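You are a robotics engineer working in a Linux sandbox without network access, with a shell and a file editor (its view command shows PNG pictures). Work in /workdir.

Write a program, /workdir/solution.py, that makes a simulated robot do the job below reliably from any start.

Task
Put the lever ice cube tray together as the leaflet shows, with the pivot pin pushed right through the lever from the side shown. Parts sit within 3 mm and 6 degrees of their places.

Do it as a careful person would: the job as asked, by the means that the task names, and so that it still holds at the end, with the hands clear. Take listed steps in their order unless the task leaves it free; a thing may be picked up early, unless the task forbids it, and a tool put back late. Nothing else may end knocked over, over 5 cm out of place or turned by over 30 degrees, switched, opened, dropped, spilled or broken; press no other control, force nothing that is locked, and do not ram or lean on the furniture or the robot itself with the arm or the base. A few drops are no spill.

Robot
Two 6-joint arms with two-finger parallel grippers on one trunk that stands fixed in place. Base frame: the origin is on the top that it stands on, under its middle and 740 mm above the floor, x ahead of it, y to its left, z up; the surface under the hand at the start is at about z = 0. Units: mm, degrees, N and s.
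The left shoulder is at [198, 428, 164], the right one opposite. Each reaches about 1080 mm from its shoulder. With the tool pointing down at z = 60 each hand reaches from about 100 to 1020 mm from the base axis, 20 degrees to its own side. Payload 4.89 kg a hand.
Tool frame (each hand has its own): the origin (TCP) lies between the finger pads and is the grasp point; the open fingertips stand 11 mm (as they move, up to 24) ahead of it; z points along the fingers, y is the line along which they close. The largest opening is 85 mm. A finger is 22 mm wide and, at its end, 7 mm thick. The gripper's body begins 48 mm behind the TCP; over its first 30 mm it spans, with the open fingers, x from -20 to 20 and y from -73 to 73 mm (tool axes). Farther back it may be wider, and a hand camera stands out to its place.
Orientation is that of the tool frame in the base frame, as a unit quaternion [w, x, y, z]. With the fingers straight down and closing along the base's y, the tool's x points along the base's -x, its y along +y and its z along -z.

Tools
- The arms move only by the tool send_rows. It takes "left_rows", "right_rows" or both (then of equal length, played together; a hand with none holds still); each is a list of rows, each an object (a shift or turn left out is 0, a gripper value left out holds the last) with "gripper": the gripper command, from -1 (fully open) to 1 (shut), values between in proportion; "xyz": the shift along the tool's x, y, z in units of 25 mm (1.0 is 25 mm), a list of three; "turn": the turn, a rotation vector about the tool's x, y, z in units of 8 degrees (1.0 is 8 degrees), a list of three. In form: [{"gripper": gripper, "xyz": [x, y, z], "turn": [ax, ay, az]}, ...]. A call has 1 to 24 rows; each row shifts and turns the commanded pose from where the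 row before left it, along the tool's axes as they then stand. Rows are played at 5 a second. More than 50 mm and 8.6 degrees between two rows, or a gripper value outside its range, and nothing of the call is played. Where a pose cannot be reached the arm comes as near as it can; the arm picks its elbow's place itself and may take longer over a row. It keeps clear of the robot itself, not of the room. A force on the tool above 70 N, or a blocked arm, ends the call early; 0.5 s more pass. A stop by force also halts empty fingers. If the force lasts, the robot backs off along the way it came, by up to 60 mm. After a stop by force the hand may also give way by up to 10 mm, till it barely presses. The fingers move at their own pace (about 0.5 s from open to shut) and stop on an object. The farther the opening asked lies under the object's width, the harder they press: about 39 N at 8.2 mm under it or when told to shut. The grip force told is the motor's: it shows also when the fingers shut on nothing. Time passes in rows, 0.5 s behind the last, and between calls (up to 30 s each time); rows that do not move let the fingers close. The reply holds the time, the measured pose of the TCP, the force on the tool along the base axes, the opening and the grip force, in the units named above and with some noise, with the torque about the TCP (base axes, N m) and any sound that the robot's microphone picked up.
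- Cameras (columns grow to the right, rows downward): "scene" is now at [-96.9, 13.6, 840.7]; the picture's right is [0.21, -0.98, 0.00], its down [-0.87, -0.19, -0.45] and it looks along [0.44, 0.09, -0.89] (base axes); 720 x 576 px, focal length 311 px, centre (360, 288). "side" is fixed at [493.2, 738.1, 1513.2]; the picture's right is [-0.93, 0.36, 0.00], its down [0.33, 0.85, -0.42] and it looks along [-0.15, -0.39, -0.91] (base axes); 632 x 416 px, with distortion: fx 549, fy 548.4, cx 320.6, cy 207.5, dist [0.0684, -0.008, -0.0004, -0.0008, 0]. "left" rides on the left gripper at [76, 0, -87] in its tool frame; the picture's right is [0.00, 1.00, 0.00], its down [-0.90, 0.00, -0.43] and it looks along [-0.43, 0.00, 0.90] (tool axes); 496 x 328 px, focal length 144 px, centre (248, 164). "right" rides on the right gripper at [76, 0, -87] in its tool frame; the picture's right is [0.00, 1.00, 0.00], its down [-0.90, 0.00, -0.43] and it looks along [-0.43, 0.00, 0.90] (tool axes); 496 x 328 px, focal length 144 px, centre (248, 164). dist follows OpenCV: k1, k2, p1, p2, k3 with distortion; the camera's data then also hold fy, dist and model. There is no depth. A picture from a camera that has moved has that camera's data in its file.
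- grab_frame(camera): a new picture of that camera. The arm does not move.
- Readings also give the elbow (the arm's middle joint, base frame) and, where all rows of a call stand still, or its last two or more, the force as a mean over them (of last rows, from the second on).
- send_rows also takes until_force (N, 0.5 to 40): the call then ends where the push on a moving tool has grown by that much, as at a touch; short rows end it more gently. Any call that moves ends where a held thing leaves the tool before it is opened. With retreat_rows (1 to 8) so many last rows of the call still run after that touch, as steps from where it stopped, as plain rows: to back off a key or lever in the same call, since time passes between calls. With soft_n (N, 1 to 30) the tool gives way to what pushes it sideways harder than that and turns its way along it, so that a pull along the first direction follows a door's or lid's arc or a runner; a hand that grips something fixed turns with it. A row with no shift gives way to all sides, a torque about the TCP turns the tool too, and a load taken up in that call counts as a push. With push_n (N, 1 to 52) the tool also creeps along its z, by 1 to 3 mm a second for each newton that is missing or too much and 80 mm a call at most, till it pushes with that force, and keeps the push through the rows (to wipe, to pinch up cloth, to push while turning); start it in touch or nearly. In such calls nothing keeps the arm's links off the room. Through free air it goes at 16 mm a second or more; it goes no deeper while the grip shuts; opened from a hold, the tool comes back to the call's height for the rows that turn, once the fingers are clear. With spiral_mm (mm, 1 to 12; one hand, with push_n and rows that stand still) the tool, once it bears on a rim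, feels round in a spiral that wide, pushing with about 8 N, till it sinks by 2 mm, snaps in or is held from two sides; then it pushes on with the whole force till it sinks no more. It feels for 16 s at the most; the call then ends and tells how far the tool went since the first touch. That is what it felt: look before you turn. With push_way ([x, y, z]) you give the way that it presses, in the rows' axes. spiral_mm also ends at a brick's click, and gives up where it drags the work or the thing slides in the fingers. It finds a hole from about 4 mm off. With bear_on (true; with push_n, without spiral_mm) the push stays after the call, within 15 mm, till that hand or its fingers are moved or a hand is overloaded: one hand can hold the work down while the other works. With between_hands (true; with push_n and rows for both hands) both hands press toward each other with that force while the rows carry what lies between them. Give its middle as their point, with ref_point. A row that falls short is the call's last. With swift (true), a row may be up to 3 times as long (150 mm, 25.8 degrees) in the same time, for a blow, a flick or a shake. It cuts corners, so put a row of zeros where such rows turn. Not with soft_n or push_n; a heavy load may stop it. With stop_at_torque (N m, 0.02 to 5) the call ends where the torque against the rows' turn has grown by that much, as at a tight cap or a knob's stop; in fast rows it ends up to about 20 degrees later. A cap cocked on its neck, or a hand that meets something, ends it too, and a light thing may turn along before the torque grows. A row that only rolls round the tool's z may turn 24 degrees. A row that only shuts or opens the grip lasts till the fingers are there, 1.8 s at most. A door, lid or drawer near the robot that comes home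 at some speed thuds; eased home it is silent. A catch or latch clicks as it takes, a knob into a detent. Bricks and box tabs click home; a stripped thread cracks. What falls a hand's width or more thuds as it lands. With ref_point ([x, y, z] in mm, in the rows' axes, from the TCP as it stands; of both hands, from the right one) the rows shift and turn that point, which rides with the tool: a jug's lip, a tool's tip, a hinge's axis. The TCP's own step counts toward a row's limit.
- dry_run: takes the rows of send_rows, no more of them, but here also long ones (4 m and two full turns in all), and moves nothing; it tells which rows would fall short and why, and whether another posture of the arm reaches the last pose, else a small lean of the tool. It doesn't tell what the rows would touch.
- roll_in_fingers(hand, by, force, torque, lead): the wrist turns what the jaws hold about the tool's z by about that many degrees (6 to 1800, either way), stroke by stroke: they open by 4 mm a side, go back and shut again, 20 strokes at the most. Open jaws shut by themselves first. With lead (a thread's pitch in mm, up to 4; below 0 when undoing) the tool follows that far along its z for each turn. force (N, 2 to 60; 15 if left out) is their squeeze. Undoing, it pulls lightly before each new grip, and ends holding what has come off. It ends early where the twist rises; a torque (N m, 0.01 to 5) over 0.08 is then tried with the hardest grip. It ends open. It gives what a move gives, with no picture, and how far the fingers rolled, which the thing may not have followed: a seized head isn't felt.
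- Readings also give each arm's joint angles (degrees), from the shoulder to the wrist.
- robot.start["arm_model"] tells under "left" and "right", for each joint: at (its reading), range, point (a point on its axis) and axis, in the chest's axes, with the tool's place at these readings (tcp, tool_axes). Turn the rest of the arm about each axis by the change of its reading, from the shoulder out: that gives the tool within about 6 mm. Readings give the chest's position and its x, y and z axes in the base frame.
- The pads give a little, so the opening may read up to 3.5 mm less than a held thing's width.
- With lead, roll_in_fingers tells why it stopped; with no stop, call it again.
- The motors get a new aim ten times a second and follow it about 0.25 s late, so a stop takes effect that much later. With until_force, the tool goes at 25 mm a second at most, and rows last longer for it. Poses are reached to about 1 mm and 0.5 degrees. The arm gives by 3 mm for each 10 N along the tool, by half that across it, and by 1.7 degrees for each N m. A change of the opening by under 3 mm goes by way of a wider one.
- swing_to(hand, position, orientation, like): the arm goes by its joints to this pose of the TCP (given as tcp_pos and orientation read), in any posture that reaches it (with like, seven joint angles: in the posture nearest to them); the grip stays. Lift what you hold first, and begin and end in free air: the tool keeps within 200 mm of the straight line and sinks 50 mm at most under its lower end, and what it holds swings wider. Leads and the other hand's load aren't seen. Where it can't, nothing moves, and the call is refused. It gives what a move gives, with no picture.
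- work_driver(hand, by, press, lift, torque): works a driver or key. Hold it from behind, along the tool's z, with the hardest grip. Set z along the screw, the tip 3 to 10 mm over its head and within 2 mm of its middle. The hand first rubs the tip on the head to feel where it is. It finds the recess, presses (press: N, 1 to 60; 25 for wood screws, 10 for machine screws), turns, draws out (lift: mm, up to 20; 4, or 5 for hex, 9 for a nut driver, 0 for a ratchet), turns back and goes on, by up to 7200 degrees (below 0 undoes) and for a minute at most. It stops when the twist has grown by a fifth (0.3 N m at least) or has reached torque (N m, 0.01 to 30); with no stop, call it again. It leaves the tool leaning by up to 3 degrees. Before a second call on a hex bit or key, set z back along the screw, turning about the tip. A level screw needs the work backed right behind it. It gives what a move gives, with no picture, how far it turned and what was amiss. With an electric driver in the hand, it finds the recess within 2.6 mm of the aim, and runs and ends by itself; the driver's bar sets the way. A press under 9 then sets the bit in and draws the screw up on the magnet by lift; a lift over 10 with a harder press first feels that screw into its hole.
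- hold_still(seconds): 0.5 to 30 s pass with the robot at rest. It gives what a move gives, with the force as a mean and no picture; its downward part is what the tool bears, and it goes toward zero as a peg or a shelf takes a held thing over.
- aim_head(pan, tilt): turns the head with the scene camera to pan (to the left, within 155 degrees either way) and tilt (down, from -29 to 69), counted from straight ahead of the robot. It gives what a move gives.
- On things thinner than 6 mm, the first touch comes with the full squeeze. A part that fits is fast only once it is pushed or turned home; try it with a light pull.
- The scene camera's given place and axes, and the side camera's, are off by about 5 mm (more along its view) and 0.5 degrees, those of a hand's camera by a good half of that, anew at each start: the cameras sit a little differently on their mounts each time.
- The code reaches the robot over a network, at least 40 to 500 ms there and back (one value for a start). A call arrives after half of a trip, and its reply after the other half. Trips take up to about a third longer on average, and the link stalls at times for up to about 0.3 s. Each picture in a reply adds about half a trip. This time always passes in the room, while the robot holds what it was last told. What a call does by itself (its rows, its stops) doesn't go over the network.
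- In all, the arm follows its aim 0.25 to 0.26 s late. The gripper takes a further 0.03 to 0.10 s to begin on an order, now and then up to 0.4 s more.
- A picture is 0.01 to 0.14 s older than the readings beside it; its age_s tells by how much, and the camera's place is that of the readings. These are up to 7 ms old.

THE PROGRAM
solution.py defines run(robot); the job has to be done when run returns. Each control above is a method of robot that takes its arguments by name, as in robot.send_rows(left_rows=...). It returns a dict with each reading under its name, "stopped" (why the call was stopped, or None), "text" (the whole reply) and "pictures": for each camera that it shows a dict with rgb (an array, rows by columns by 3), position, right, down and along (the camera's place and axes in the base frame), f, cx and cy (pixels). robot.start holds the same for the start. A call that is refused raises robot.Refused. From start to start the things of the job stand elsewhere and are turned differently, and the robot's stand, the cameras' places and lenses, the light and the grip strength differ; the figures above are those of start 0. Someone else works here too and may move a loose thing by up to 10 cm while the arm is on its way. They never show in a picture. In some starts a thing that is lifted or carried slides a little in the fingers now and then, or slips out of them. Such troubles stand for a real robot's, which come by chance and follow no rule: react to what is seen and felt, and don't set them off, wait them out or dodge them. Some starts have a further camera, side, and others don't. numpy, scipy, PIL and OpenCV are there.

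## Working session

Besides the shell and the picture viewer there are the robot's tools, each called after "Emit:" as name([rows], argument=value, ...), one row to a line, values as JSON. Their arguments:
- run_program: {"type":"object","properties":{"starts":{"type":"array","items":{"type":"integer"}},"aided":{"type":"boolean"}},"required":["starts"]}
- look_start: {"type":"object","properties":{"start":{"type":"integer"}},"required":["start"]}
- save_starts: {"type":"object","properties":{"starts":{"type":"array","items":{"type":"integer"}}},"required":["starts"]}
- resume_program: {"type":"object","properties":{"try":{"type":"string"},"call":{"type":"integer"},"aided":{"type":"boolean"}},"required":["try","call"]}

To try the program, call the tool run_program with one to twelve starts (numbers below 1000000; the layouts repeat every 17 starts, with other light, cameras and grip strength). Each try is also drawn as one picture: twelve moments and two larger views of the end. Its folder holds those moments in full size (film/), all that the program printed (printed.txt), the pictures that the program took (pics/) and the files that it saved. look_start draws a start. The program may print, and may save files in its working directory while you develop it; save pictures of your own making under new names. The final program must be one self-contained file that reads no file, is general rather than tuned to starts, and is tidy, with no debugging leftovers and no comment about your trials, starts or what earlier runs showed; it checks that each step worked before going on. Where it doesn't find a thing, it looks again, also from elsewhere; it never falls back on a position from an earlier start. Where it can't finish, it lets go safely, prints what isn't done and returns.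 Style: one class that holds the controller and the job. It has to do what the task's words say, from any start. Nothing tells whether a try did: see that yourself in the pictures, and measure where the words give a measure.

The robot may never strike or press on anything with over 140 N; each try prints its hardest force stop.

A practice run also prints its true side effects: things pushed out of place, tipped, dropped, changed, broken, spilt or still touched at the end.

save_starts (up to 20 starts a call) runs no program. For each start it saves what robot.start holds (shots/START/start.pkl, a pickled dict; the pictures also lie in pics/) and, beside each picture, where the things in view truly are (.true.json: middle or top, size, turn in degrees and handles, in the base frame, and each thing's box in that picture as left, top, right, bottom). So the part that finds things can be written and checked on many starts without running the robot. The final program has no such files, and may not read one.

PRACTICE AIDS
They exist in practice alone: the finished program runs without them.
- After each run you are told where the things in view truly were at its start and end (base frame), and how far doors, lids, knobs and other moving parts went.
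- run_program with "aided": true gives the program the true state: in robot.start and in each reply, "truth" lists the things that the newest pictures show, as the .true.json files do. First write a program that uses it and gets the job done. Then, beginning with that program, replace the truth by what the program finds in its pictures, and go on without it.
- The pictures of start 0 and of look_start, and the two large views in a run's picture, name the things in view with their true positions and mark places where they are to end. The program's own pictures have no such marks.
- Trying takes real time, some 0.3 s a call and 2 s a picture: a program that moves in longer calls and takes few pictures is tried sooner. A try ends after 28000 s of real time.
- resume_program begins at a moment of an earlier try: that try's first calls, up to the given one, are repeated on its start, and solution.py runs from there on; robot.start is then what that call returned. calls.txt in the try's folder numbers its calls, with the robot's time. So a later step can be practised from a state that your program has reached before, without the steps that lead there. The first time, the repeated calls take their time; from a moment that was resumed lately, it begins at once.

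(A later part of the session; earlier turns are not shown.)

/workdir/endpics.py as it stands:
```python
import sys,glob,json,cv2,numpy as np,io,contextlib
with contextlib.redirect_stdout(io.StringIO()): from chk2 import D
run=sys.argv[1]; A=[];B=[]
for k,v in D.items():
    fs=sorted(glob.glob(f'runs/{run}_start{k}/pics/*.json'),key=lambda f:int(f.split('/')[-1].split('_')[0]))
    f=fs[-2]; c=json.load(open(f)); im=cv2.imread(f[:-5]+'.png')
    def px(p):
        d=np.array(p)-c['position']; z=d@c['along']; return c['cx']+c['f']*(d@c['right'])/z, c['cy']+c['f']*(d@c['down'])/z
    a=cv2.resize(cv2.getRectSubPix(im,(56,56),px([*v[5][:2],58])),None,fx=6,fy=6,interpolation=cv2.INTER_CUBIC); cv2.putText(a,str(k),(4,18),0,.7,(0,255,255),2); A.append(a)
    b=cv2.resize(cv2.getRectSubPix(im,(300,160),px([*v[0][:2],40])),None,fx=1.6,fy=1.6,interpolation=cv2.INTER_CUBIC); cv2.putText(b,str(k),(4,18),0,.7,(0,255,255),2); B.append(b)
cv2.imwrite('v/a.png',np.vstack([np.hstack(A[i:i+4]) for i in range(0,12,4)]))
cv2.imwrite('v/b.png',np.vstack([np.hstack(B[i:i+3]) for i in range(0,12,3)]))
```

View /workdir/v/a.png

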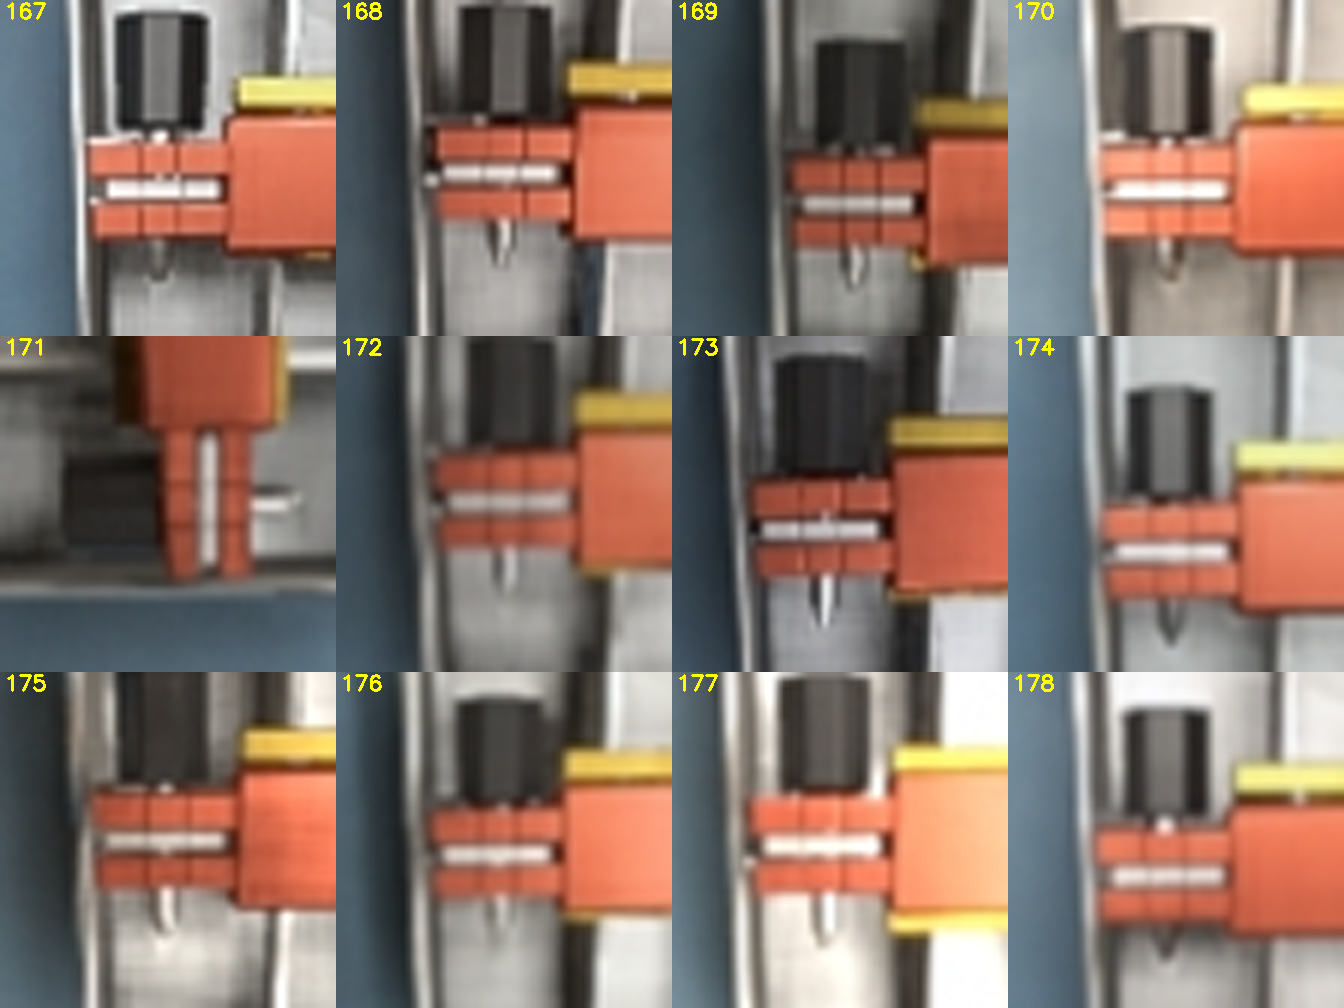

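View /workdir/v/b.png

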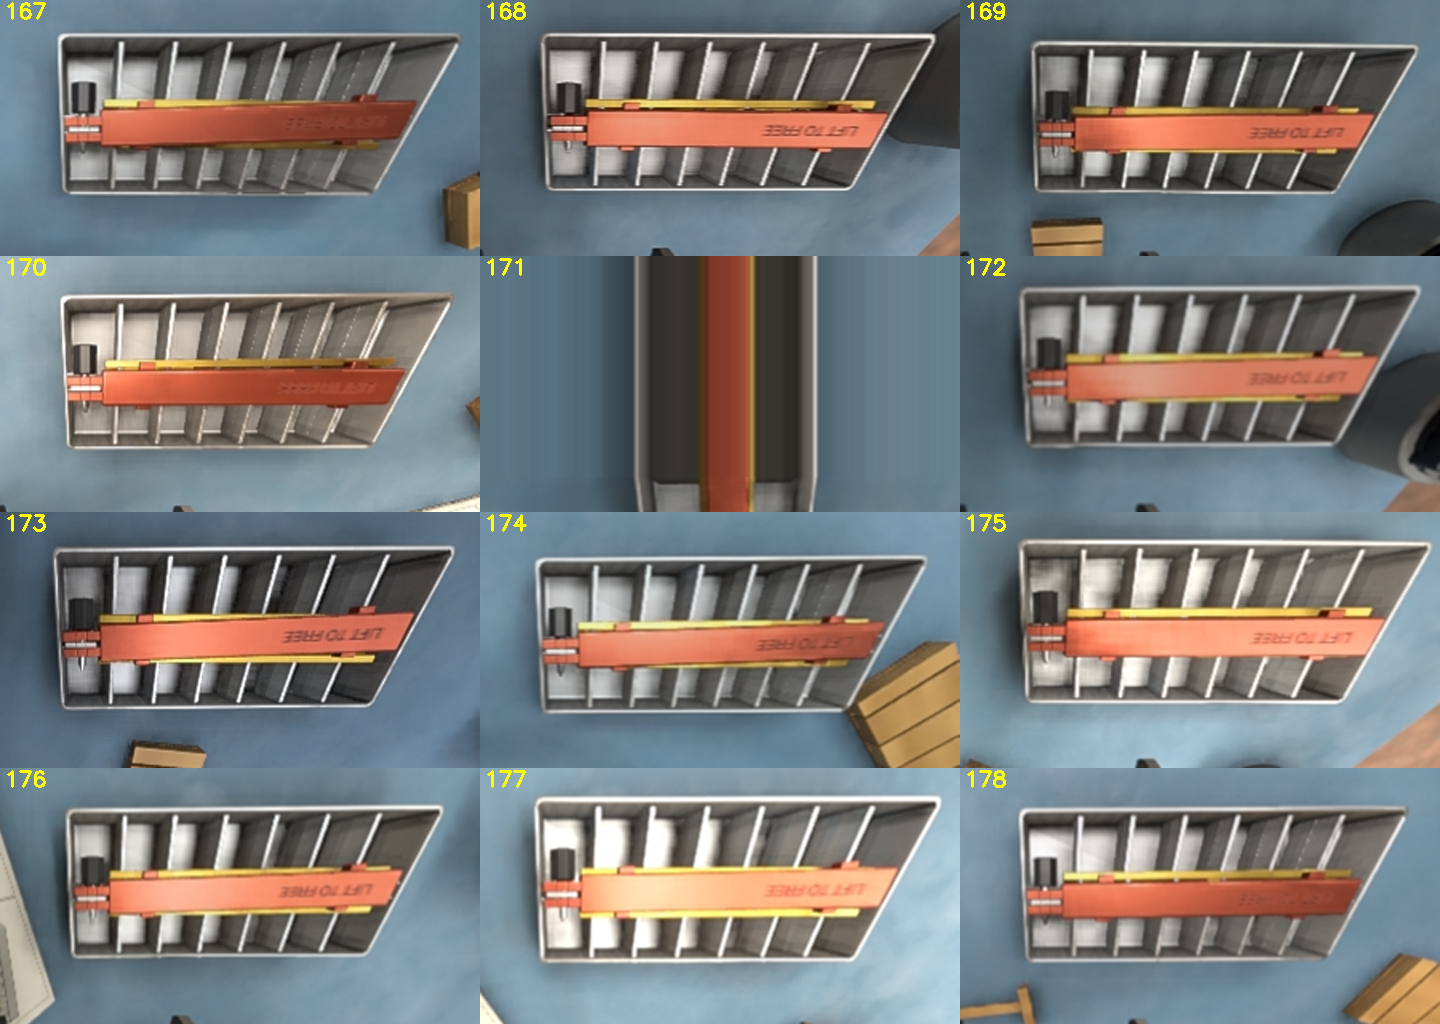

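```bash
cd /workdir && head -c 1200 runs/036_start170/calls.txt; echo; grep -c "left the tool" runs/036_start*/calls.txt; cat calls.py | head -30; md5sum solution.py final_v4.py
```

```text
1 1.1 s send_rows
2 2.2 s send_rows
3 2.5 s dry_run
4 8.2 s send_rows
5 10.2 s send_rows
6 10.5 s dry_run
7 14.5 s send_rows
8 14.8 s grab_frame
9 15.2 s dry_run
10 17.5 s send_rows
11 17.8 s grab_frame
12 18.2 s dry_run
13 23.8 s send_rows
14 26.0 s send_rows
15 26.2 s dry_run
16 31.8 s send_rows
17 32.0 s grab_frame
18 32.4 s dry_run
19 34.8 s send_rows
20 35.0 s grab_frame
21 37.9 s dry_run
22 43.4 s send_rows
23 45.6 s send_rows
24 45.9 s dry_run
25 50.7 s send_rows
26 50.9 s grab_frame
27 51.4 s dry_run
28 56.9 s send_rows
29 60.5 s send_rows
30 60.8 s grab_frame
31 61.3 s dry_run
32 66.8 s send_rows
33 68.2 s send_rows
34 68.5 s dry_run
35 73.2 s send_rows
36 73.5 s grab_frame
37 73.9 s dry_run
38 79.5 s send_rows
39 83.1 s send_rows
40 83.3 s grab_frame
41 87.9 s dry_run
42 93.4 s send_rows
43 94.7 s send_rows
44 95.1 s dry_run
45 100.7 s send_rows
46 101.7 s send_rows
47 101.9 s grab_frame
48 102.5 s dry_run
49 108.0 s send_rows
50 108.9 s send_rows
51 109.2 s dry_run
52 114.8 s send_rows
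53 115.7 s send_rows
54 116.0 s grab_frame
55 121.3 s dry_run
56 123.7 s send_rows
57 123.9 s grab_frame
58 124.5 s grab_frame
59 125.0 s dry_run
60 128.3 s send_rows
61 128.5 s grab_frame
runs/036_start167/calls.txt:0
runs/036_start168/calls.txt:0
runs/036_start169/calls.txt:0
runs/036_start170/calls.txt:0
runs/036_start171/calls.txt:0
runs/036_start172/calls.txt:0
runs/036_start173/calls.txt:0
runs/036_start174/calls.txt:0
runs/036_start175/calls.txt:0
runs/036_start176/calls.txt:0
runs/036_start177/calls.txt:0
runs/036_start178/calls.txt:0
import pickle,sys,numpy as np
np.set_printoptions(precision=1,suppress=True,linewidth=200)
L=pickle.load(open(f'runs/{sys.argv[1]}/log.pkl','rb'))
t0,t1=float(sys.argv[2]),float(sys.argv[3])
for i,c in enumerate(L):
    r=c['reply']
    if 't' in r and t0<=r['t']<=t1:
        a=c['args']; h='left' if 'left_rows' in a or a.get('camera')=='left' or a.get('hand')=='left' else 'right'
        n=len(a.get(h+'_rows',[]))
        print(i,f"{r['t']:.1f}",c['tag'].split('/')[-2:],c['control'][:4],h[0],n,np.array(r[h+'_tcp_pos']),'F',np.array(r[h+'_ft_force']),'w',r[h+'_width'],(r['stopped'] or '')[:70])
7085295537f931a83a2d6438498d760c  solution.py
7085295537f931a83a2d6438498d760c  final_v4.py
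```

Emit:
run_program(starts=[179,180,181,182,183,184,185,186,187,188,189,190])

```text
start 179: the program ran to its end; ended at 555 s after 377 calls; force stops 0; side effects: none; picture: runs/037_start179/film.png
truly, at the start (base frame, mm): ice cube pan middle [185.0, 119.0, 19.0], turned 71.0 degrees; slotted spine middle [424.0, -206.0, 36.0], turned -98.0 degrees; divider middle [433.0, 450.0, 29.0], turned -113.0 degrees; divider middle [417.0, 411.0, 29.0], turned -113.0 degrees; divider middle [400.0, 372.0, 29.0], turned -113.0 degrees; divider middle [384.0, 334.0, 29.0], turned -113.0 degrees; divider middle [367.0, 295.0, 29.0], turned -113.0 degrees; divider middle [350.0, 257.0, 29.0], turned -113.0 degrees; link rail middle [339.0, -102.0, 18.0], turned -82.0 degrees; lever middle [164.0, -235.0, 10.0], turned -104.0 degrees; pivot pin middle [384.0, 84.0, 7.0], turned -83.0 degrees; leaflet middle [648.0, 89.0, 133.0], turned -83.0 degrees; rail rest middle [339.0, -102.0, 6.0], turned -82.0 degrees; spine stand middle [424.0, -206.0, 8.0], turned -98.0 degrees; divider stand middle [392.0, 353.0, 9.0], turned -113.0 degrees
truly, at the end (base frame, mm): ice cube pan middle [181.0, 118.0, 19.0], turned 71.0 degrees; slotted spine middle [181.0, 119.0, 35.0], turned 71.0 degrees; divider middle [209.0, 199.0, 28.0], turned -109.0 degrees; divider middle [198.0, 167.0, 28.0], turned -109.0 degrees; divider middle [187.0, 135.0, 28.0], turned -109.0 degrees; divider middle [176.0, 102.0, 28.0], turned -109.0 degrees; divider middle [165.0, 70.0, 28.0], turned -109.0 degrees; divider middle [154.0, 38.0, 28.0], turned -109.0 degrees; link rail middle [181.0, 117.0, 42.0], turned -108.0 degrees; lever middle [187.0, 133.0, 57.0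], turned 73.0 degrees; pivot pin middle [217.0, 220.0, 58.0], turned 70.0 degrees
The tray is assembled.

start 180: the program ran to its end; ended at 591 s after 328 calls; force stops 0; side effects: none; picture: runs/037_start180/film.png
truly, at the start (base frame, mm): ice cube pan middle [171.0, 146.0, 19.0], turned -174.0 degrees; slotted spine middle [404.0, -266.0, 36.0], turned -65.0 degrees; divider middle [390.0, 505.0, 29.0], turned -119.0 degrees; divider middle [370.0, 468.0, 29.0], turned -119.0 degrees; divider middle [349.0, 431.0, 29.0], turned -119.0 degrees; divider middle [329.0, 395.0, 29.0], turned -119.0 degrees; divider middle [308.0, 358.0, 29.0], turned -119.0 degrees; divider middle [288.0, 321.0, 29.0], turned -119.0 degrees; link rail middle [240.0, -194.0, 18.0], turned -72.0 degrees; lever middle [120.0, -164.0, 10.0], turned -94.0 degrees; pivot pin middle [391.0, -25.0, 7.0], turned -93.0 degrees; divider stand middle [339.0, 413.0, 9.0], turned -119.0 degrees; leaflet middle [653.0, 151.0, 133.0], turned -107.0 degrees; spine stand middle [404.0, -266.0, 8.0], turned -65.0 degrees; rail rest middle [240.0, -194.0, 6.0], turned -72.0 degrees
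truly, at the end (base frame, mm): ice cube pan middle [173.0, 146.0, 19.0], turned -174.0 degrees; slotted spine middle [173.0, 146.0, 35.0], turned 6.0 degrees; divider middle [258.0, 156.0, 28.0], turned -174.0 degrees; divider middle [224.0, 152.0, 28.0], turned -173.0 degrees; divider middle [190.0, 148.0, 28.0], turned -174.0 degrees; divider middle [156.0, 144.0, 28.0], turned -174.0 degrees; divider middle [123.0, 140.0, 28.0], turned -173.0 degrees; divider middle [89.0, 136.0, 28.0], turned -174.0 degrees; link rail middle [173.0, 147.0, 42.0], turned 7.0 degrees; lever middle [189.0, 148.0, 57.0], turned 7.0 degrees; pivot pin middle [280.0, 156.0, 58.0], turned 7.0 degrees
The tray is assembled.

start 181: the program ran to its end; ended at 558 s after 359 calls; force stops 0; side effects: none; picture: runs/037_start181/film.png
truly, at the start (base frame, mm): ice cube pan middle [196.0, -126.0, 19.0], turned -72.0 degrees; slotted spine middle [486.0, -425.0, 36.0], turned -94.0 degrees; divider middle [452.0, 298.0, 29.0], turned -119.0 degrees; divider middle [432.0, 261.0, 29.0], turned -119.0 degrees; divider middle [412.0, 224.0, 29.0], turned -119.0 degrees; divider middle [391.0, 188.0, 29.0], turned -119.0 degrees; divider middle [371.0, 151.0, 29.0], turned -119.0 degrees; divider middle [351.0, 114.0, 29.0], turned -119.0 degrees; link rail middle [384.0, -355.0, 18.0], turned -101.0 degrees; lever middle [260.0, -394.0, 10.0], turned -74.0 degrees; pivot pin middle [457.0, -126.0, 7.0], turned -89.0 degrees; leaflet middle [670.0, -233.0, 133.0], turned -103.0 degrees; divider stand middle [402.0, 206.0, 9.0], turned -119.0 degrees; rail rest middle [384.0, -355.0, 6.0], turned -101.0 degrees; spine stand middle [486.0, -425.0, 8.0],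 turned -94.0 degrees
truly, at the end (base frame, mm): ice cube pan middle [194.0, -126.0, 19.0], turned -72.0 degrees; slotted spine middle [194.0, -126.0, 35.0], turned 108.0 degrees; divider middle [168.0, -46.0, 28.0], turned 108.0 degrees; divider middle [179.0, -78.0, 28.0], turned 108.0 degrees; divider middle [189.0, -110.0, 28.0], turned 108.0 degrees; divider middle [200.0, -143.0, 28.0], turned 108.0 degrees; divider middle [210.0, -175.0, 28.0], turned -72.0 degrees; divider middle [220.0, -207.0, 28.0], turned -72.0 degrees; link rail middle [193.0, -126.0, 42.0], turned -72.0 degrees; lever middle [189.0, -111.0, 57.0], turned 109.0 degrees; pivot pin middle [164.0, -23.0, 58.0], turned 108.0 degrees
The tray is assembled.

start 182: the program ran to its end; ended at 667 s after 394 calls; force stops 0; side effects: none; picture: runs/037_start182/film.png
truly, at the start (base frame, mm): ice cube pan middle [224.0, 4.0, 19.0], turned -89.0 degrees; slotted spine middle [398.0, -301.0, 36.0], turned -72.0 degrees; divider middle [241.0, 434.0, 29.0], turned -80.0 degrees; divider middle [248.0, 393.0, 29.0], turned -80.0 degrees; divider middle [255.0, 351.0, 29.0], turned -80.0 degrees; divider middle [262.0, 310.0, 29.0], turned -80.0 degrees; divider middle [269.0, 269.0, 29.0], turned -80.0 degrees; divider middle [276.0, 227.0, 29.0], turned -80.0 degrees; link rail middle [218.0, -297.0, 18.0], turned -112.0 degrees; lever middle [-8.0, -258.0, 10.0], turned -22.0 degrees; pivot pin middle [323.0, -17.0, 7.0], turned -100.0 degrees; leaflet middle [591.0, -6.0, 133.0], turned -88.0 degrees; spine stand middle [398.0, -301.0, 8.0], turned -72.0 degrees
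truly, at the end (base frame, mm): ice cube pan middle [226.0, 3.0, 19.0], turned -88.0 degrees; slotted spine middle [227.0, 3.0, 35.0], turned -88.0 degrees; divider middle [229.0, -82.0, 28.0], turned -88.0 degrees; divider middle [228.0, -48.0, 28.0], turned 92.0 degrees; divider middle [227.0, -13.0, 28.0], turned -88.0 degrees; divider middle [226.0, 20.0, 28.0], turned -88.0 degrees; divider middle [225.0, 54.0, 28.0], turned -88.0 degrees; divider middle [223.0, 88.0, 28.0], turned -88.0 degrees; link rail middle [226.0, 4.0, 42.0], turned -88.0 degrees; lever middle [229.0, -12.0, 57.0], turned -88.0 degrees; pivot pin middle [228.0, -104.0, 58.0], turned -90.0 degrees
The tray is assembled.

start 183: the program ran to its end; ended at 614 s after 426 calls; force stops 0; side effects: none; picture: runs/037_start183/film.png
truly, at the start (base frame, mm): ice cube pan middle [253.0, -10.0, 19.0], turned 60.0 degrees; slotted spine middle [455.0, -297.0, 36.0], turned -89.0 degrees; divider middle [226.0, 437.0, 29.0], turned -65.0 degrees; divider middle [244.0, 399.0, 29.0], turned -65.0 degrees; divider middle [263.0, 361.0, 29.0], turned -65.0 degrees; divider middle [281.0, 323.0, 29.0], turned -65.0 degrees; divider middle [299.0, 285.0, 29.0], turned -65.0 degrees; divider middle [317.0, 247.0, 29.0], turned -65.0 degrees; link rail middle [383.0, -278.0, 18.0], turned -96.0 degrees; lever middle [163.0, -261.0, 10.0], turned -21.0 degrees; pivot pin middle [447.0, -91.0, 7.0], turned -62.0 degrees; leaflet middle [651.0, -7.0, 133.0], turned -104.0 degrees; divider stand middle [272.0, 342.0, 9.0], turned -65.0 degrees; spine stand middle [455.0, -297.0, 8.0], turned -89.0 degrees; rail rest middle [383.0, -278.0, 6.0], turned -96.0 degrees
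truly, at the end (base frame, mm): ice cube pan middle [254.0, -11.0, 19.0], turned 61.0 degrees; slotted spine middle [254.0, -11.0, 35.0], turned -119.0 degrees; divider middle [212.0, -85.0, 28.0], turned -119.0 degrees; divider middle [228.0, -55.0, 28.0], turned 61.0 degrees; divider middle [245.0, -25.0, 28.0], turned -119.0 degrees; divider middle [262.0, 4.0, 28.0], turned -119.0 degrees; divider middle [278.0, 34.0, 28.0], turned -119.0 degrees; divider middle [295.0, 64.0, 28.0], turned -119.0 degrees; link rail middle [253.0, -10.0, 42.0], turned -119.0 degrees; lever middle [246.0, -25.0, 57.0], turned -119.0 degrees; pivot pin middle [198.0, -104.0, 58.0], turned -119.0 degrees
The tray is assembled.

start 184: the program ran to its end; ended at 553 s after 363 calls; force stops 0; side effects: none; picture: runs/037_start184/film.png
truly, at the start (base frame, mm): ice cube pan middle [251.0, 18.0, 19.0], turned -98.0 degrees; slotted spine middle [332.0, -325.0, 36.0], turned -102.0 degrees; divider middle [266.0, 460.0, 29.0], turned -62.0 degrees; divider middle [285.0, 423.0, 29.0], turned -62.0 degrees; divider middle [304.0, 386.0, 29.0], turned -62.0 degrees; divider middle [324.0, 348.0, 29.0], turned -62.0 degrees; divider middle [343.0, 311.0, 29.0], turned -62.0 degrees; divider middle [363.0, 274.0, 29.0], turned -62.0 degrees; link rail middle [235.0, -284.0, 18.0], turned -96.0 degrees; lever middle [47.0, -212.0, 10.0], turned 32.0 degrees; pivot pin middle [391.0, 19.0, 7.0], turned -102.0 degrees; leaflet middle [587.0, 122.0, 133.0], turned -76.0 degrees; divider stand middle [314.0, 367.0, 9.0], turned -62.0 degrees
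truly, at the end (base frame, mm): ice cube pan middle [251.0, 16.0, 19.0], turned -98.0 degrees; slotted spine middle [252.0, 16.0, 35.0], turned -98.0 degrees; divider middle [239.0, -68.0, 28.0], turned -99.0 degrees; divider middle [244.0, -35.0, 28.0], turned -98.0 degrees; divider middle [249.0, -1.0, 28.0], turned -98.0 degrees; divider middle [254.0, 33.0, 28.0], turned -98.0 degrees; divider middle [259.0, 67.0, 28.0], turned -98.0 degrees; divider middle [264.0, 100.0, 28.0], turned -98.0 degrees; link rail middle [252.0, 16.0, 42.0], turned -98.0 degrees; lever middle [249.0, 0.0, 57.0], turned -97.0 degrees; pivot pin middle [234.0, -90.0, 58.0], turned -97.0 degrees
The tray is assembled.

start 185: the program ran to its end; ended at 730 s after 397 calls; force stops 0; side effects: none; picture: runs/037_start185/film.png
truly, at the start (base frame, mm): ice cube pan middle [195.0, 63.0, 19.0], turned 9.0 degrees; slotted spine middle [384.0, -104.0, 36.0], turned -95.0 degrees; divider middle [365.0, 552.0, 29.0], turned -110.0 degrees; divider middle [351.0, 513.0, 29.0], turned -110.0 degrees; divider middle [336.0, 473.0, 29.0], turned -110.0 degrees; divider middle [322.0, 434.0, 29.0], turned -110.0 degrees; divider middle [308.0, 395.0, 29.0], turned -110.0 degrees; divider middle [293.0, 355.0, 29.0], turned -110.0 degrees; link rail middle [261.0, -131.0, 18.0], turned -73.0 degrees; lever middle [50.0, -151.0, 10.0], turned 37.0 degrees; pivot pin middle [364.0, 171.0, 7.0], turned -65.0 degrees; leaflet middle [574.0, 222.0, 133.0], turned -74.0 degrees; spine stand middle [384.0, -104.0, 8.0], turned -95.0 degrees; rail rest middle [261.0, -131.0, 6.0], turned -73.0 degrees
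truly, at the end (base frame, mm): ice cube pan middle [195.0, 69.0, 19.0], turned 12.0 degrees; slotted spine middle [195.0, 70.0, 35.0], turned 12.0 degrees; divider middle [279.0, 86.0, 28.0], turned -168.0 degrees; divider middle [246.0, 79.0, 28.0], turned -169.0 degrees; divider middle [212.0, 72.0, 28.0], turned -168.0 degrees; divider middle [179.0, 66.0, 28.0], turned -168.0 degrees; divider middle [146.0, 59.0, 28.0], turned -168.0 degrees; divider middle [112.0, 52.0, 28.0], turned 12.0 degrees; link rail middle [195.0, 69.0, 42.0], turned 12.0 degrees; lever middle [210.0, 74.0, 57.0], turned 12.0 degrees; pivot pin middle [301.0, 89.0, 58.0], turned 10.0 degrees
The tray is assembled.

start 186: the program ran to its end; ended at 611 s after 435 calls; force stops 0; side effects: none; picture: runs/037_start186/film.png
truly, at the start (base frame, mm): ice cube pan middle [280.0, -66.0, 19.0], turned -169.0 degrees; slotted spine middle [458.0, -396.0, 36.0], turned -86.0 degrees; divider middle [293.0, 268.0, 29.0], turned -75.0 degrees; divider middle [304.0, 227.0, 29.0], turned -75.0 degrees; divider middle [316.0, 187.0, 29.0], turned -75.0 degrees; divider middle [327.0, 146.0, 29.0], turned -75.0 degrees; divider middle [338.0, 106.0, 29.0], turned -75.0 degrees; divider middle [349.0, 65.0, 29.0], turned -75.0 degrees; link rail middle [375.0, -356.0, 18.0], turned -93.0 degrees; lever middle [228.0, -357.0, 10.0], turned -71.0 degrees; pivot pin middle [313.0, -244.0, 7.0], turned -93.0 degrees; leaflet middle [670.0, -121.0, 133.0], turned -87.0 degrees; spine stand middle [458.0, -396.0, 8.0], turned -86.0 degrees; divider stand middle [321.0, 167.0, 9.0], turned -75.0 degrees; rail rest middle [375.0, -356.0, 6.0], turned -93.0 degrees
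truly, at the end (base frame, mm): ice cube pan middle [280.0, -67.0, 19.0], turned -169.0 degrees; slotted spine middle [279.0, -66.0, 35.0], turned 11.0 degrees; divider middle [330.0, -56.0, 28.0], turned -169.0 degrees; divider middle [296.0, -63.0, 28.0], turned -169.0 degrees; divider middle [263.0, -70.0, 28.0], turned -169.0 degrees; divider middle [230.0, -76.0, 28.0], turned -169.0 degrees; divider middle [363.0, -50.0, 28.0], turned -169.0 degrees; divider middle [196.0, -83.0, 28.0], turned -169.0 degrees; link rail middle [280.0, -66.0, 42.0], turned 12.0 degrees; lever middle [295.0, -65.0, 57.0], turned 13.0 degrees; pivot pin middle [386.0, -48.0, 58.0], turned 11.0 degrees
The tray is assembled.

start 187: the program ran to its end; ended at 614 s after 359 calls; force stops 0; side effects: none; picture: runs/037_start187/film.png
truly, at the start (base frame, mm): ice cube pan middle [280.0, 109.0, 19.0], turned 66.0 degrees; slotted spine middle [504.0, -207.0, 36.0], turned -117.0 degrees; divider middle [311.0, 530.0, 29.0], turned -59.0 degrees; divider middle [332.0, 494.0, 29.0], turned -59.0 degrees; divider middle [354.0, 458.0, 29.0], turned -59.0 degrees; divider middle [375.0, 422.0, 29.0], turned -59.0 degrees; divider middle [397.0, 386.0, 29.0], turned -59.0 degrees; divider middle [418.0, 350.0, 29.0], turned -59.0 degrees; link rail middle [282.0, -216.0, 18.0], turned -97.0 degrees; lever middle [143.0, -196.0, 10.0], turned 136.0 degrees; pivot pin middle [444.0, -24.0, 7.0], turned -107.0 degrees; leaflet middle [603.0, 229.0, 133.0], turned -93.0 degrees; spine stand middle [504.0, -207.0, 8.0], turned -117.0 degrees; rail rest middle [282.0, -216.0, 6.0], turned -97.0 degrees
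truly, at the end (base frame, mm): ice cube pan middle [279.0, 110.0, 19.0], turned 67.0 degrees; slotted spine middle [279.0, 110.0, 35.0], turned -113.0 degrees; divider middle [245.0, 32.0, 28.0], turned -114.0 degrees; divider middle [259.0, 63.0, 28.0], turned -114.0 degrees; divider middle [272.0, 94.0, 28.0], turned -113.0 degrees; divider middle [286.0, 125.0, 28.0], turned -114.0 degrees; divider middle [299.0, 157.0, 28.0], turned -114.0 degrees; divider middle [313.0, 188.0, 28.0], turned -113.0 degrees; link rail middle [279.0, 110.0, 42.0], turned -113.0 degrees; lever middle [273.0, 95.0, 57.0], turned -113.0 degrees; pivot pin middle [234.0, 12.0, 58.0], turned -114.0 degrees
The tray is assembled.

start 188: the program ran to its end; ended at 575 s after 376 calls; force stops 0; side effects: none; picture: runs/037_start188/film.png
truly, at the start (base frame, mm): ice cube pan middle [231.0, 40.0, 19.0], turned -49.0 degrees; slotted spine middle [435.0, -297.0, 36.0], turned -77.0 degrees; divider middle [282.0, 437.0, 29.0], turned -118.0 degrees; divider middle [263.0, 400.0, 29.0], turned -118.0 degrees; divider middle [243.0, 363.0, 29.0], turned -118.0 degrees; divider middle [224.0, 326.0, 29.0], turned -118.0 degrees; divider middle [204.0, 288.0, 29.0], turned -118.0 degrees; divider middle [185.0, 251.0, 29.0], turned -118.0 degrees; link rail middle [301.0, -212.0, 18.0], turned -77.0 degrees; lever middle [144.0, -189.0, 10.0], turned 134.0 degrees; pivot pin middle [451.0, 12.0, 7.0], turned -77.0 degrees; leaflet middle [595.0, -62.0, 133.0], turned -90.0 degrees; spine stand middle [435.0, -297.0, 8.0], turned -77.0 degrees; rail rest middle [301.0, -212.0, 6.0], turned -77.0 degrees
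truly, at the end (base frame, mm): ice cube pan middle [232.0, 39.0, 19.0], turned -48.0 degrees; slotted spine middle [233.0, 40.0, 35.0], turned -48.0 degrees; divider middle [289.0, -24.0, 28.0], turned 132.0 degrees; divider middle [266.0, 1.0, 28.0], turned 132.0 degrees; divider middle [244.0, 27.0, 28.0], turned 132.0 degrees; divider middle [221.0, 52.0, 28.0], turned 131.0 degrees; divider middle [199.0, 78.0, 28.0], turned 131.0 degrees; divider middle [176.0, 103.0, 28.0], turned 131.0 degrees; link rail middle [233.0, 40.0, 42.0], turned -48.0 degrees; lever middle [242.0, 26.0, 57.0], turned -47.0 degrees; pivot pin middle [302.0, -43.0, 58.0], turned -49.0 degrees
The tray is assembled.

start 189: the program ran to its end; ended at 514 s after 350 calls; force stops 0; side effects: none; picture: runs/037_start189/film.png
truly, at the start (base frame, mm): ice cube pan middle [218.0, -10.0, 19.0], turned 6.0 degrees; slotted spine middle [442.0, -345.0, 36.0], turned -91.0 degrees; divider middle [283.0, 439.0, 29.0], turned -88.0 degrees; divider middle [284.0, 397.0, 29.0], turned -88.0 degrees; divider middle [285.0, 355.0, 29.0], turned -88.0 degrees; divider middle [287.0, 313.0, 29.0], turned -88.0 degrees; divider middle [288.0, 271.0, 29.0], turned -88.0 degrees; divider middle [289.0, 229.0, 29.0], turned -88.0 degrees; link rail middle [350.0, -306.0, 18.0], turned -97.0 degrees; lever middle [106.0, -209.0, 10.0], turned -149.0 degrees; pivot pin middle [442.0, -25.0, 7.0], turned -73.0 degrees; leaflet middle [652.0, -95.0, 133.0], turned -75.0 degrees; divider stand middle [286.0, 334.0, 9.0], turned -88.0 degrees; spine stand middle [442.0, -345.0, 8.0], turned -91.0 degrees; rail rest middle [350.0, -306.0, 6.0], turned -97.0 degrees
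truly, at the end (base frame, mm): ice cube pan middle [218.0, -10.0, 19.0], turned 7.0 degrees; slotted spine middle [218.0, -10.0, 35.0], turned 7.0 degrees; divider middle [303.0, -1.0, 28.0], turned -173.0 degrees; divider middle [269.0, -5.0, 28.0], turned -173.0 degrees; divider middle [235.0, -9.0, 28.0], turned -173.0 degrees; divider middle [201.0, -12.0, 28.0], turned -173.0 degrees; divider middle [168.0, -16.0, 28.0], turned -173.0 degrees; divider middle [134.0, -20.0, 28.0], turned -173.0 degrees; link rail middle [217.0, -11.0, 42.0], turned 7.0 degrees; lever middle [233.0, -9.0, 57.0], turned 8.0 degrees; pivot pin middle [325.0, 0.0, 58.0], turned 6.0 degrees
The tray is assembled.

start 190: the program ran to its end; ended at 607 s after 361 calls; force stops 0; side effects: none; picture: runs/037_start190/film.png
truly, at the start (base frame, mm): ice cube pan middle [375.0, -15.0, 19.0], turned -169.0 degrees; slotted spine middle [468.0, -450.0, 36.0], turned -77.0 degrees; divider middle [360.0, 317.0, 29.0], turned -86.0 degrees; divider middle [363.0, 275.0, 29.0], turned -86.0 degrees; divider middle [366.0, 233.0, 29.0], turned -86.0 degrees; divider middle [369.0, 191.0, 29.0], turned -86.0 degrees; divider middle [372.0, 149.0, 29.0], turned -86.0 degrees; divider middle [375.0, 107.0, 29.0], turned -86.0 degrees; link rail middle [339.0, -429.0, 18.0], turned -114.0 degrees; lever middle [191.0, -496.0, 10.0], turned -101.0 degrees; pivot pin middle [414.0, -251.0, 7.0], turned -70.0 degrees; leaflet middle [657.0, -48.0, 133.0], turned -99.0 degrees; divider stand middle [367.0, 212.0, 9.0], turned -86.0 degrees; spine stand middle [468.0, -450.0, 8.0], turned -77.0 degrees; rail rest middle [339.0, -429.0, 6.0], turned -114.0 degrees
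truly, at the end (base frame, mm): ice cube pan middle [375.0, -15.0, 19.0], turned -169.0 degrees; slotted spine middle [375.0, -14.0, 35.0], turned 11.0 degrees; divider middle [458.0, 1.0, 28.0], turned -169.0 degrees; divider middle [425.0, -5.0, 28.0], turned -169.0 degrees; divider middle [392.0, -12.0, 28.0], turned -169.0 degrees; divider middle [358.0, -18.0, 28.0], turned -169.0 degrees; divider middle [325.0, -25.0, 28.0], turned -169.0 degrees; divider middle [292.0, -31.0, 28.0], turned -169.0 degrees; link rail middle [375.0, -15.0, 42.0], turned 11.0 degrees; lever middle [391.0, -12.0, 57.0], turned 12.0 degrees; pivot pin middle [481.0, 3.0, 58.0], turned 11.0 degrees
The tray is assembled.
```

```bash
cd /workdir && cp chk2.py chk_036.py && python3 - <<'P'
s=open('chk2.py').read()
a=s.index('D={'); b=s.index('}\n',a)+2
s=s[:a]+'''D={
179:((181,118,71),(181,119,71),[(209,199),(198,167),(187,135),(176,102),(165,70),(154,38)],(181,117,-108),(187,133,73),(217,220,70)),
180:((173,146,-174),(173,146,6),[(258,156),(224,152),(190,148),(156,144),(123,140),(89,136)],(173,147,7),(189,148,7),(280,156,7)),
181:((194,-126,-72),(194,-126,108),[(168,-46),(179,-78),(189,-110),(200,-143),(210,-175),(220,-207)],(193,-126,-72),(189,-111,109),(164,-23,108)),
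182:((226,3,-88),(227,3,-88),[(229,-82),(228,-48),(227,-13),(226,20),(225,54),(223,88)],(226,4,-88),(229,-12,-88),(228,-104,-90)),
183:((254,-11,61),(254,-11,-119),[(212,-85),(228,-55),(245,-25),(262,4),(278,34),(295,64)],(253,-10,-119),(246,-25,-119),(198,-104,-119)),
184:((251,16,-98),(252,16,-98),[(239,-68),(244,-35),(249,-1),(254,33),(259,67),(264,100)],(252,16,-98),(249,0,-97),(234,-90,-97)),
185:((195,69,12),(195,70,12),[(279,86),(246,79),(212,72),(179,66),(146,59),(112,52)],(195,69,12),(210,74,12),(301,89,10)),
186:((280,-67,-169),(279,-66,11),[(363,-50),(330,-56),(296,-63),(263,-70),(230,-76),(196,-83)],(280,-66,12),(295,-65,13),(386,-48,11)),
187:((279,110,67),(279,110,-113),[(245,32),(259,63),(272,94),(286,125),(299,157),(313,188)],(279,110,-113),(273,95,-113),(234,12,-114)),
188:((232,39,-48),(233,40,-48),[(289,-24),(266,1),(244,27),(221,52),(199,78),(176,103)],(233,40,-48),(242,26,-47),(302,-43,-49)),
189:((218,-10,7),(218,-10,7),[(303,-1),(269,-5),(235,-9),(201,-12),(168,-16),(134,-20)],(217,-11,7),(233,-9,8),(325,0,6)),
190:((375,-15,-169),(375,-14,11),[(458,1),(425,-5),(392,-12),(358,-18),(325,-25),(292,-31)],(375,-15,11),(391,-12,12),(481,3,11)),
}
'''+s[b:]
open('chk2.py','w').write(s)
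P
python3 chk2.py; python3 endpics.py 037; for d in runs/03[67]_start*; do echo -n "$(basename $d):$(ls $d/pics/*.png | wc -l) "; done
```

```text
179 spine [0.9 0.3] div max 1.0 rail [-0.9 -0.3] lever [ 0.6 -0.8] 2 pin [0.7 1.8] -1
180 spine [0. 0.] div max 0.6 rail [0.1 1. ] lever [0.6 0.1] 1 pin [-0.1  0.3] 1
181 spine [0. 0.] div max 1.1 rail [0.3 1. ] lever [0.3 0.2] 1 pin [-0.3 -0.1] 0
182 spine [0. 1.] div max 1.1 rail [-1.  0.] lever [-0.4  2.5] 0 pin [-0.5  1.4] -2
183 spine [0. 0.] div max 1.2 rail [-0.4 -1.4] lever [ 0.6 -0.2] 0 pin [ 1.  -0.5] 0
184 spine [-0.1  1. ] div max 0.8 rail [-0.1  1. ] lever [0.6 0.4] 1 pin [-0.2  1.7] 1
185 spine [0.2 1. ] div max 1.0 rail [0. 0.] lever [0.2 1.9] 0 pin [0.4 1.6] -2
186 spine [-0.8  1.2] div max 1.1 rail [0.2 1. ] lever [-0.4 -1. ] 2 pin [0.2 1. ] 0
187 spine [0. 0.] div max 0.6 rail [0. 0.] lever [0.6 0.5] 0 pin [0.3 0.7] -1
188 spine [-0.1  1.4] div max 1.2 rail [-0.1  1.4] lever [ 0.9 -1.1] 1 pin [0.3 1. ] -1
189 spine [0. 0.] div max 0.9 rail [-1.1 -0.9] lever [-0.5 -0.7] 1 pin [-0.   1.2] -1
190 spine [0.2 1. ] div max 0.5 rail [0. 0.] lever [ 0.8 -0.1] 1 pin [-0.   0.5] 0
036_start167:54 036_start168:52 036_start169:50 036_start170:57 036_start171:51 036_start172:49 036_start173:50 036_start174:53 036_start175:48 036_start176:49 036_start177:50 036_start178:53 037_start179:51 037_start180:47 037_start181:49 037_start182:55 037_start183:58 037_start184:54 037_start185:56 037_start186:65 037_start187:48 037_start188:50 037_start189:48 037_start190:50 
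```

View /workdir/v/a.png

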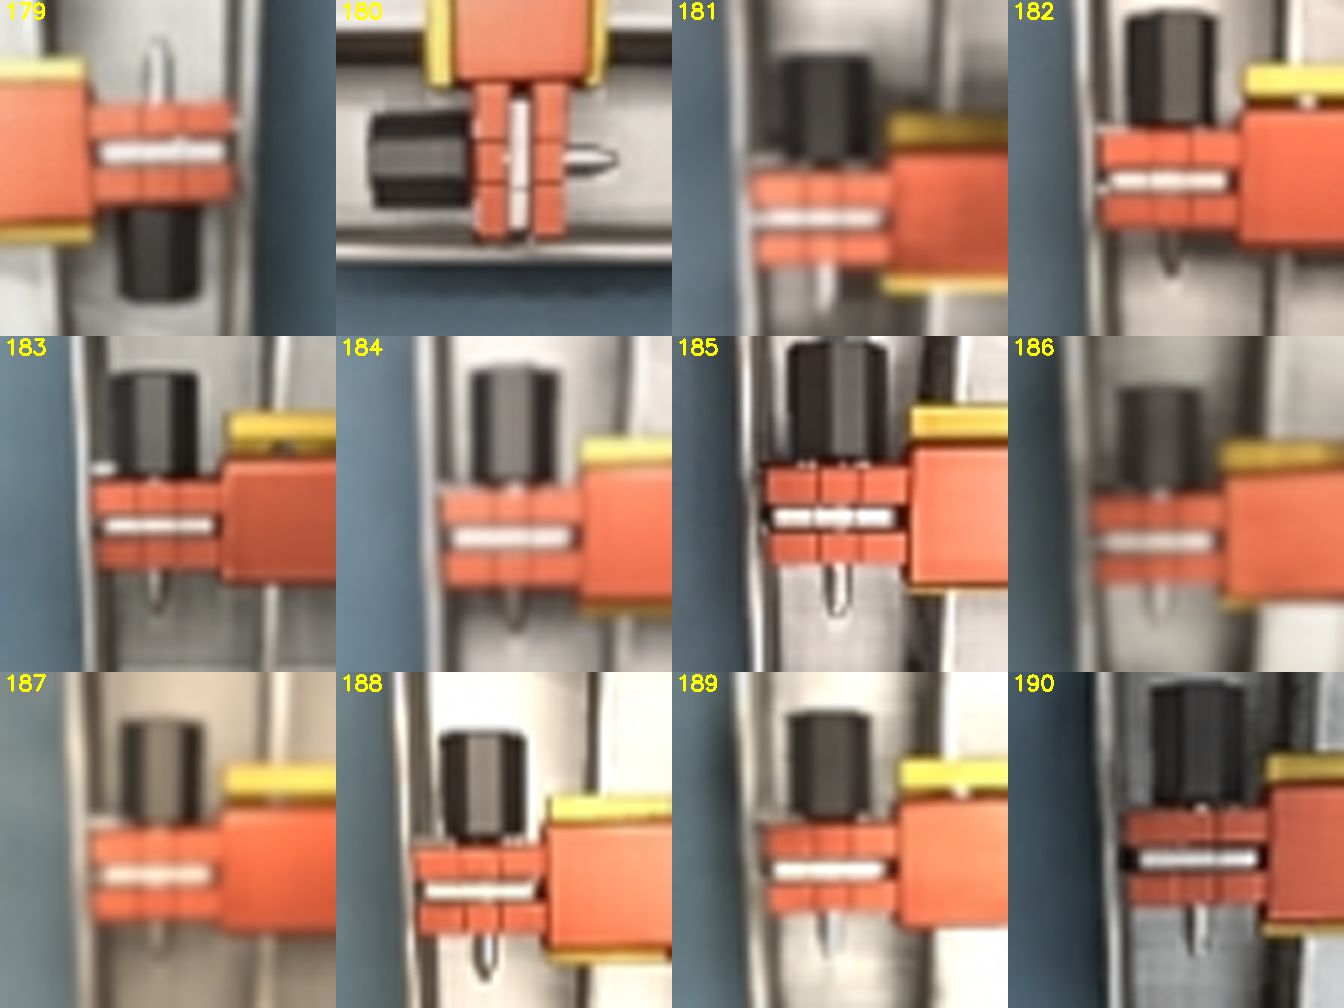

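View /workdir/v/b.png

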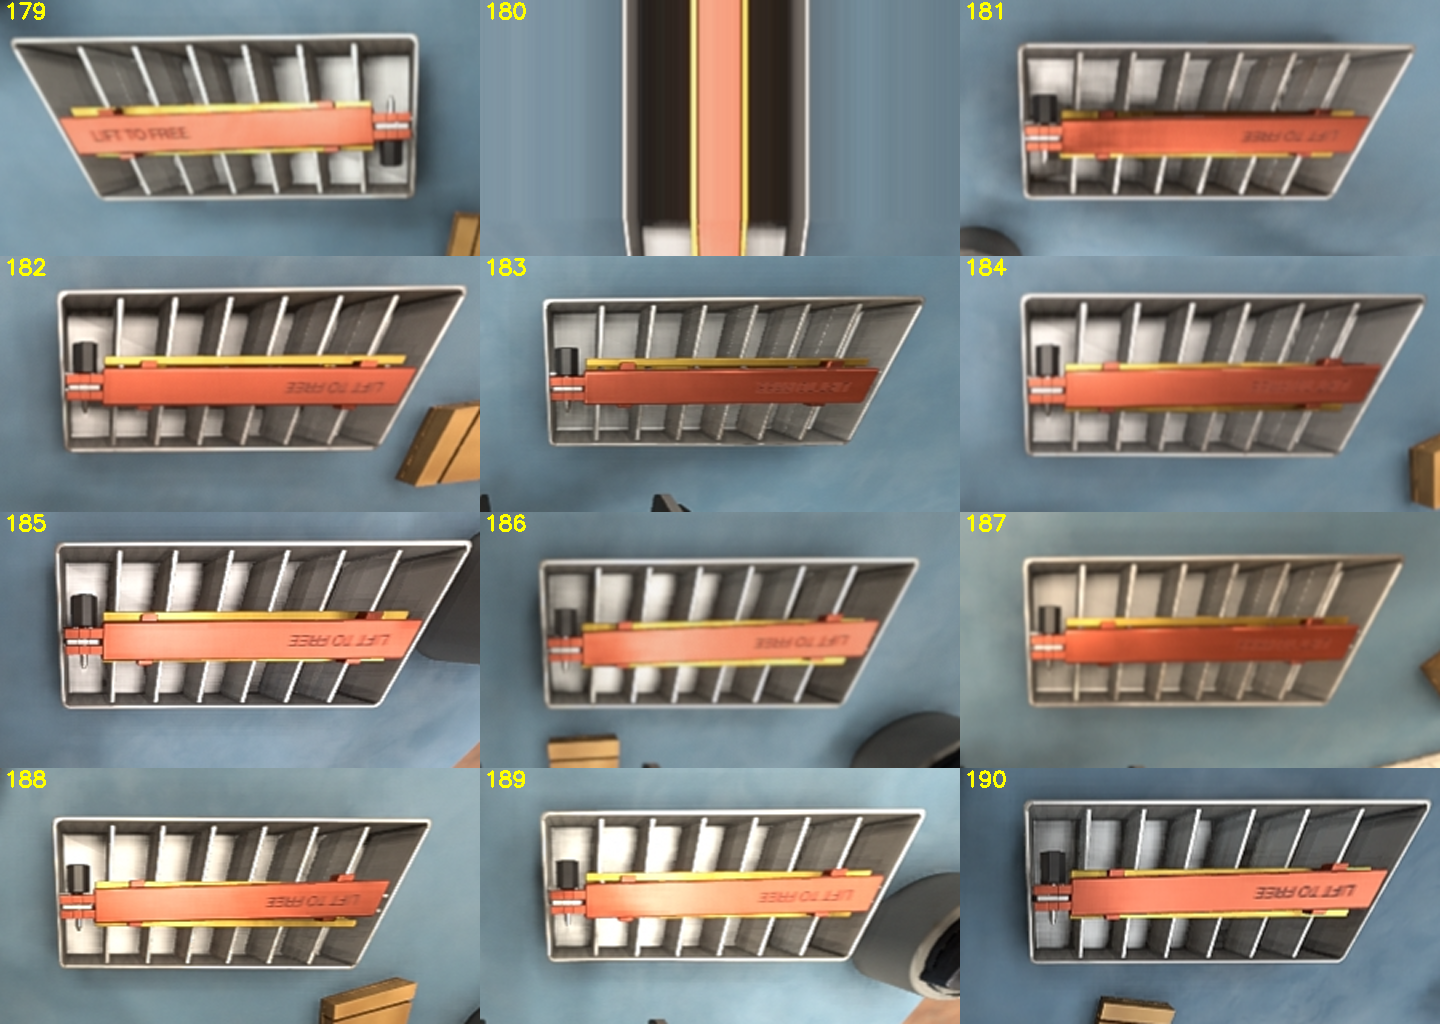

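```bash
cd /workdir && cat > allpics.py <<'P'
import sys,glob,cv2,numpy as np
for out,d in zip('abcde',sys.argv[1:]):
    fs=sorted(glob.glob(f'runs/{d}/pics/*.png'),key=lambda f:int(f.split('/')[-1].split('_')[0]))
    fs=[f for f in fs if 'left' in f or 'right' in f][12:]
    ims=[]
    for f in fs:
        im=cv2.resize(cv2.imread(f),(248,164),interpolation=cv2.INTER_AREA); cv2.putText(im,f.split('/')[-1][:5],(3,13),0,.45,(0,255,255)); ims.append(im)
    while len(ims)%7: ims.append(0*ims[0])
    cv2.imwrite(f'v/{out}.png',np.vstack([np.hstack(ims[i:i+7]) for i in range(0,len(ims),7)]))
P
python3 allpics.py 037_start186 037_start183 036_start170
```

```text
(no output)
```

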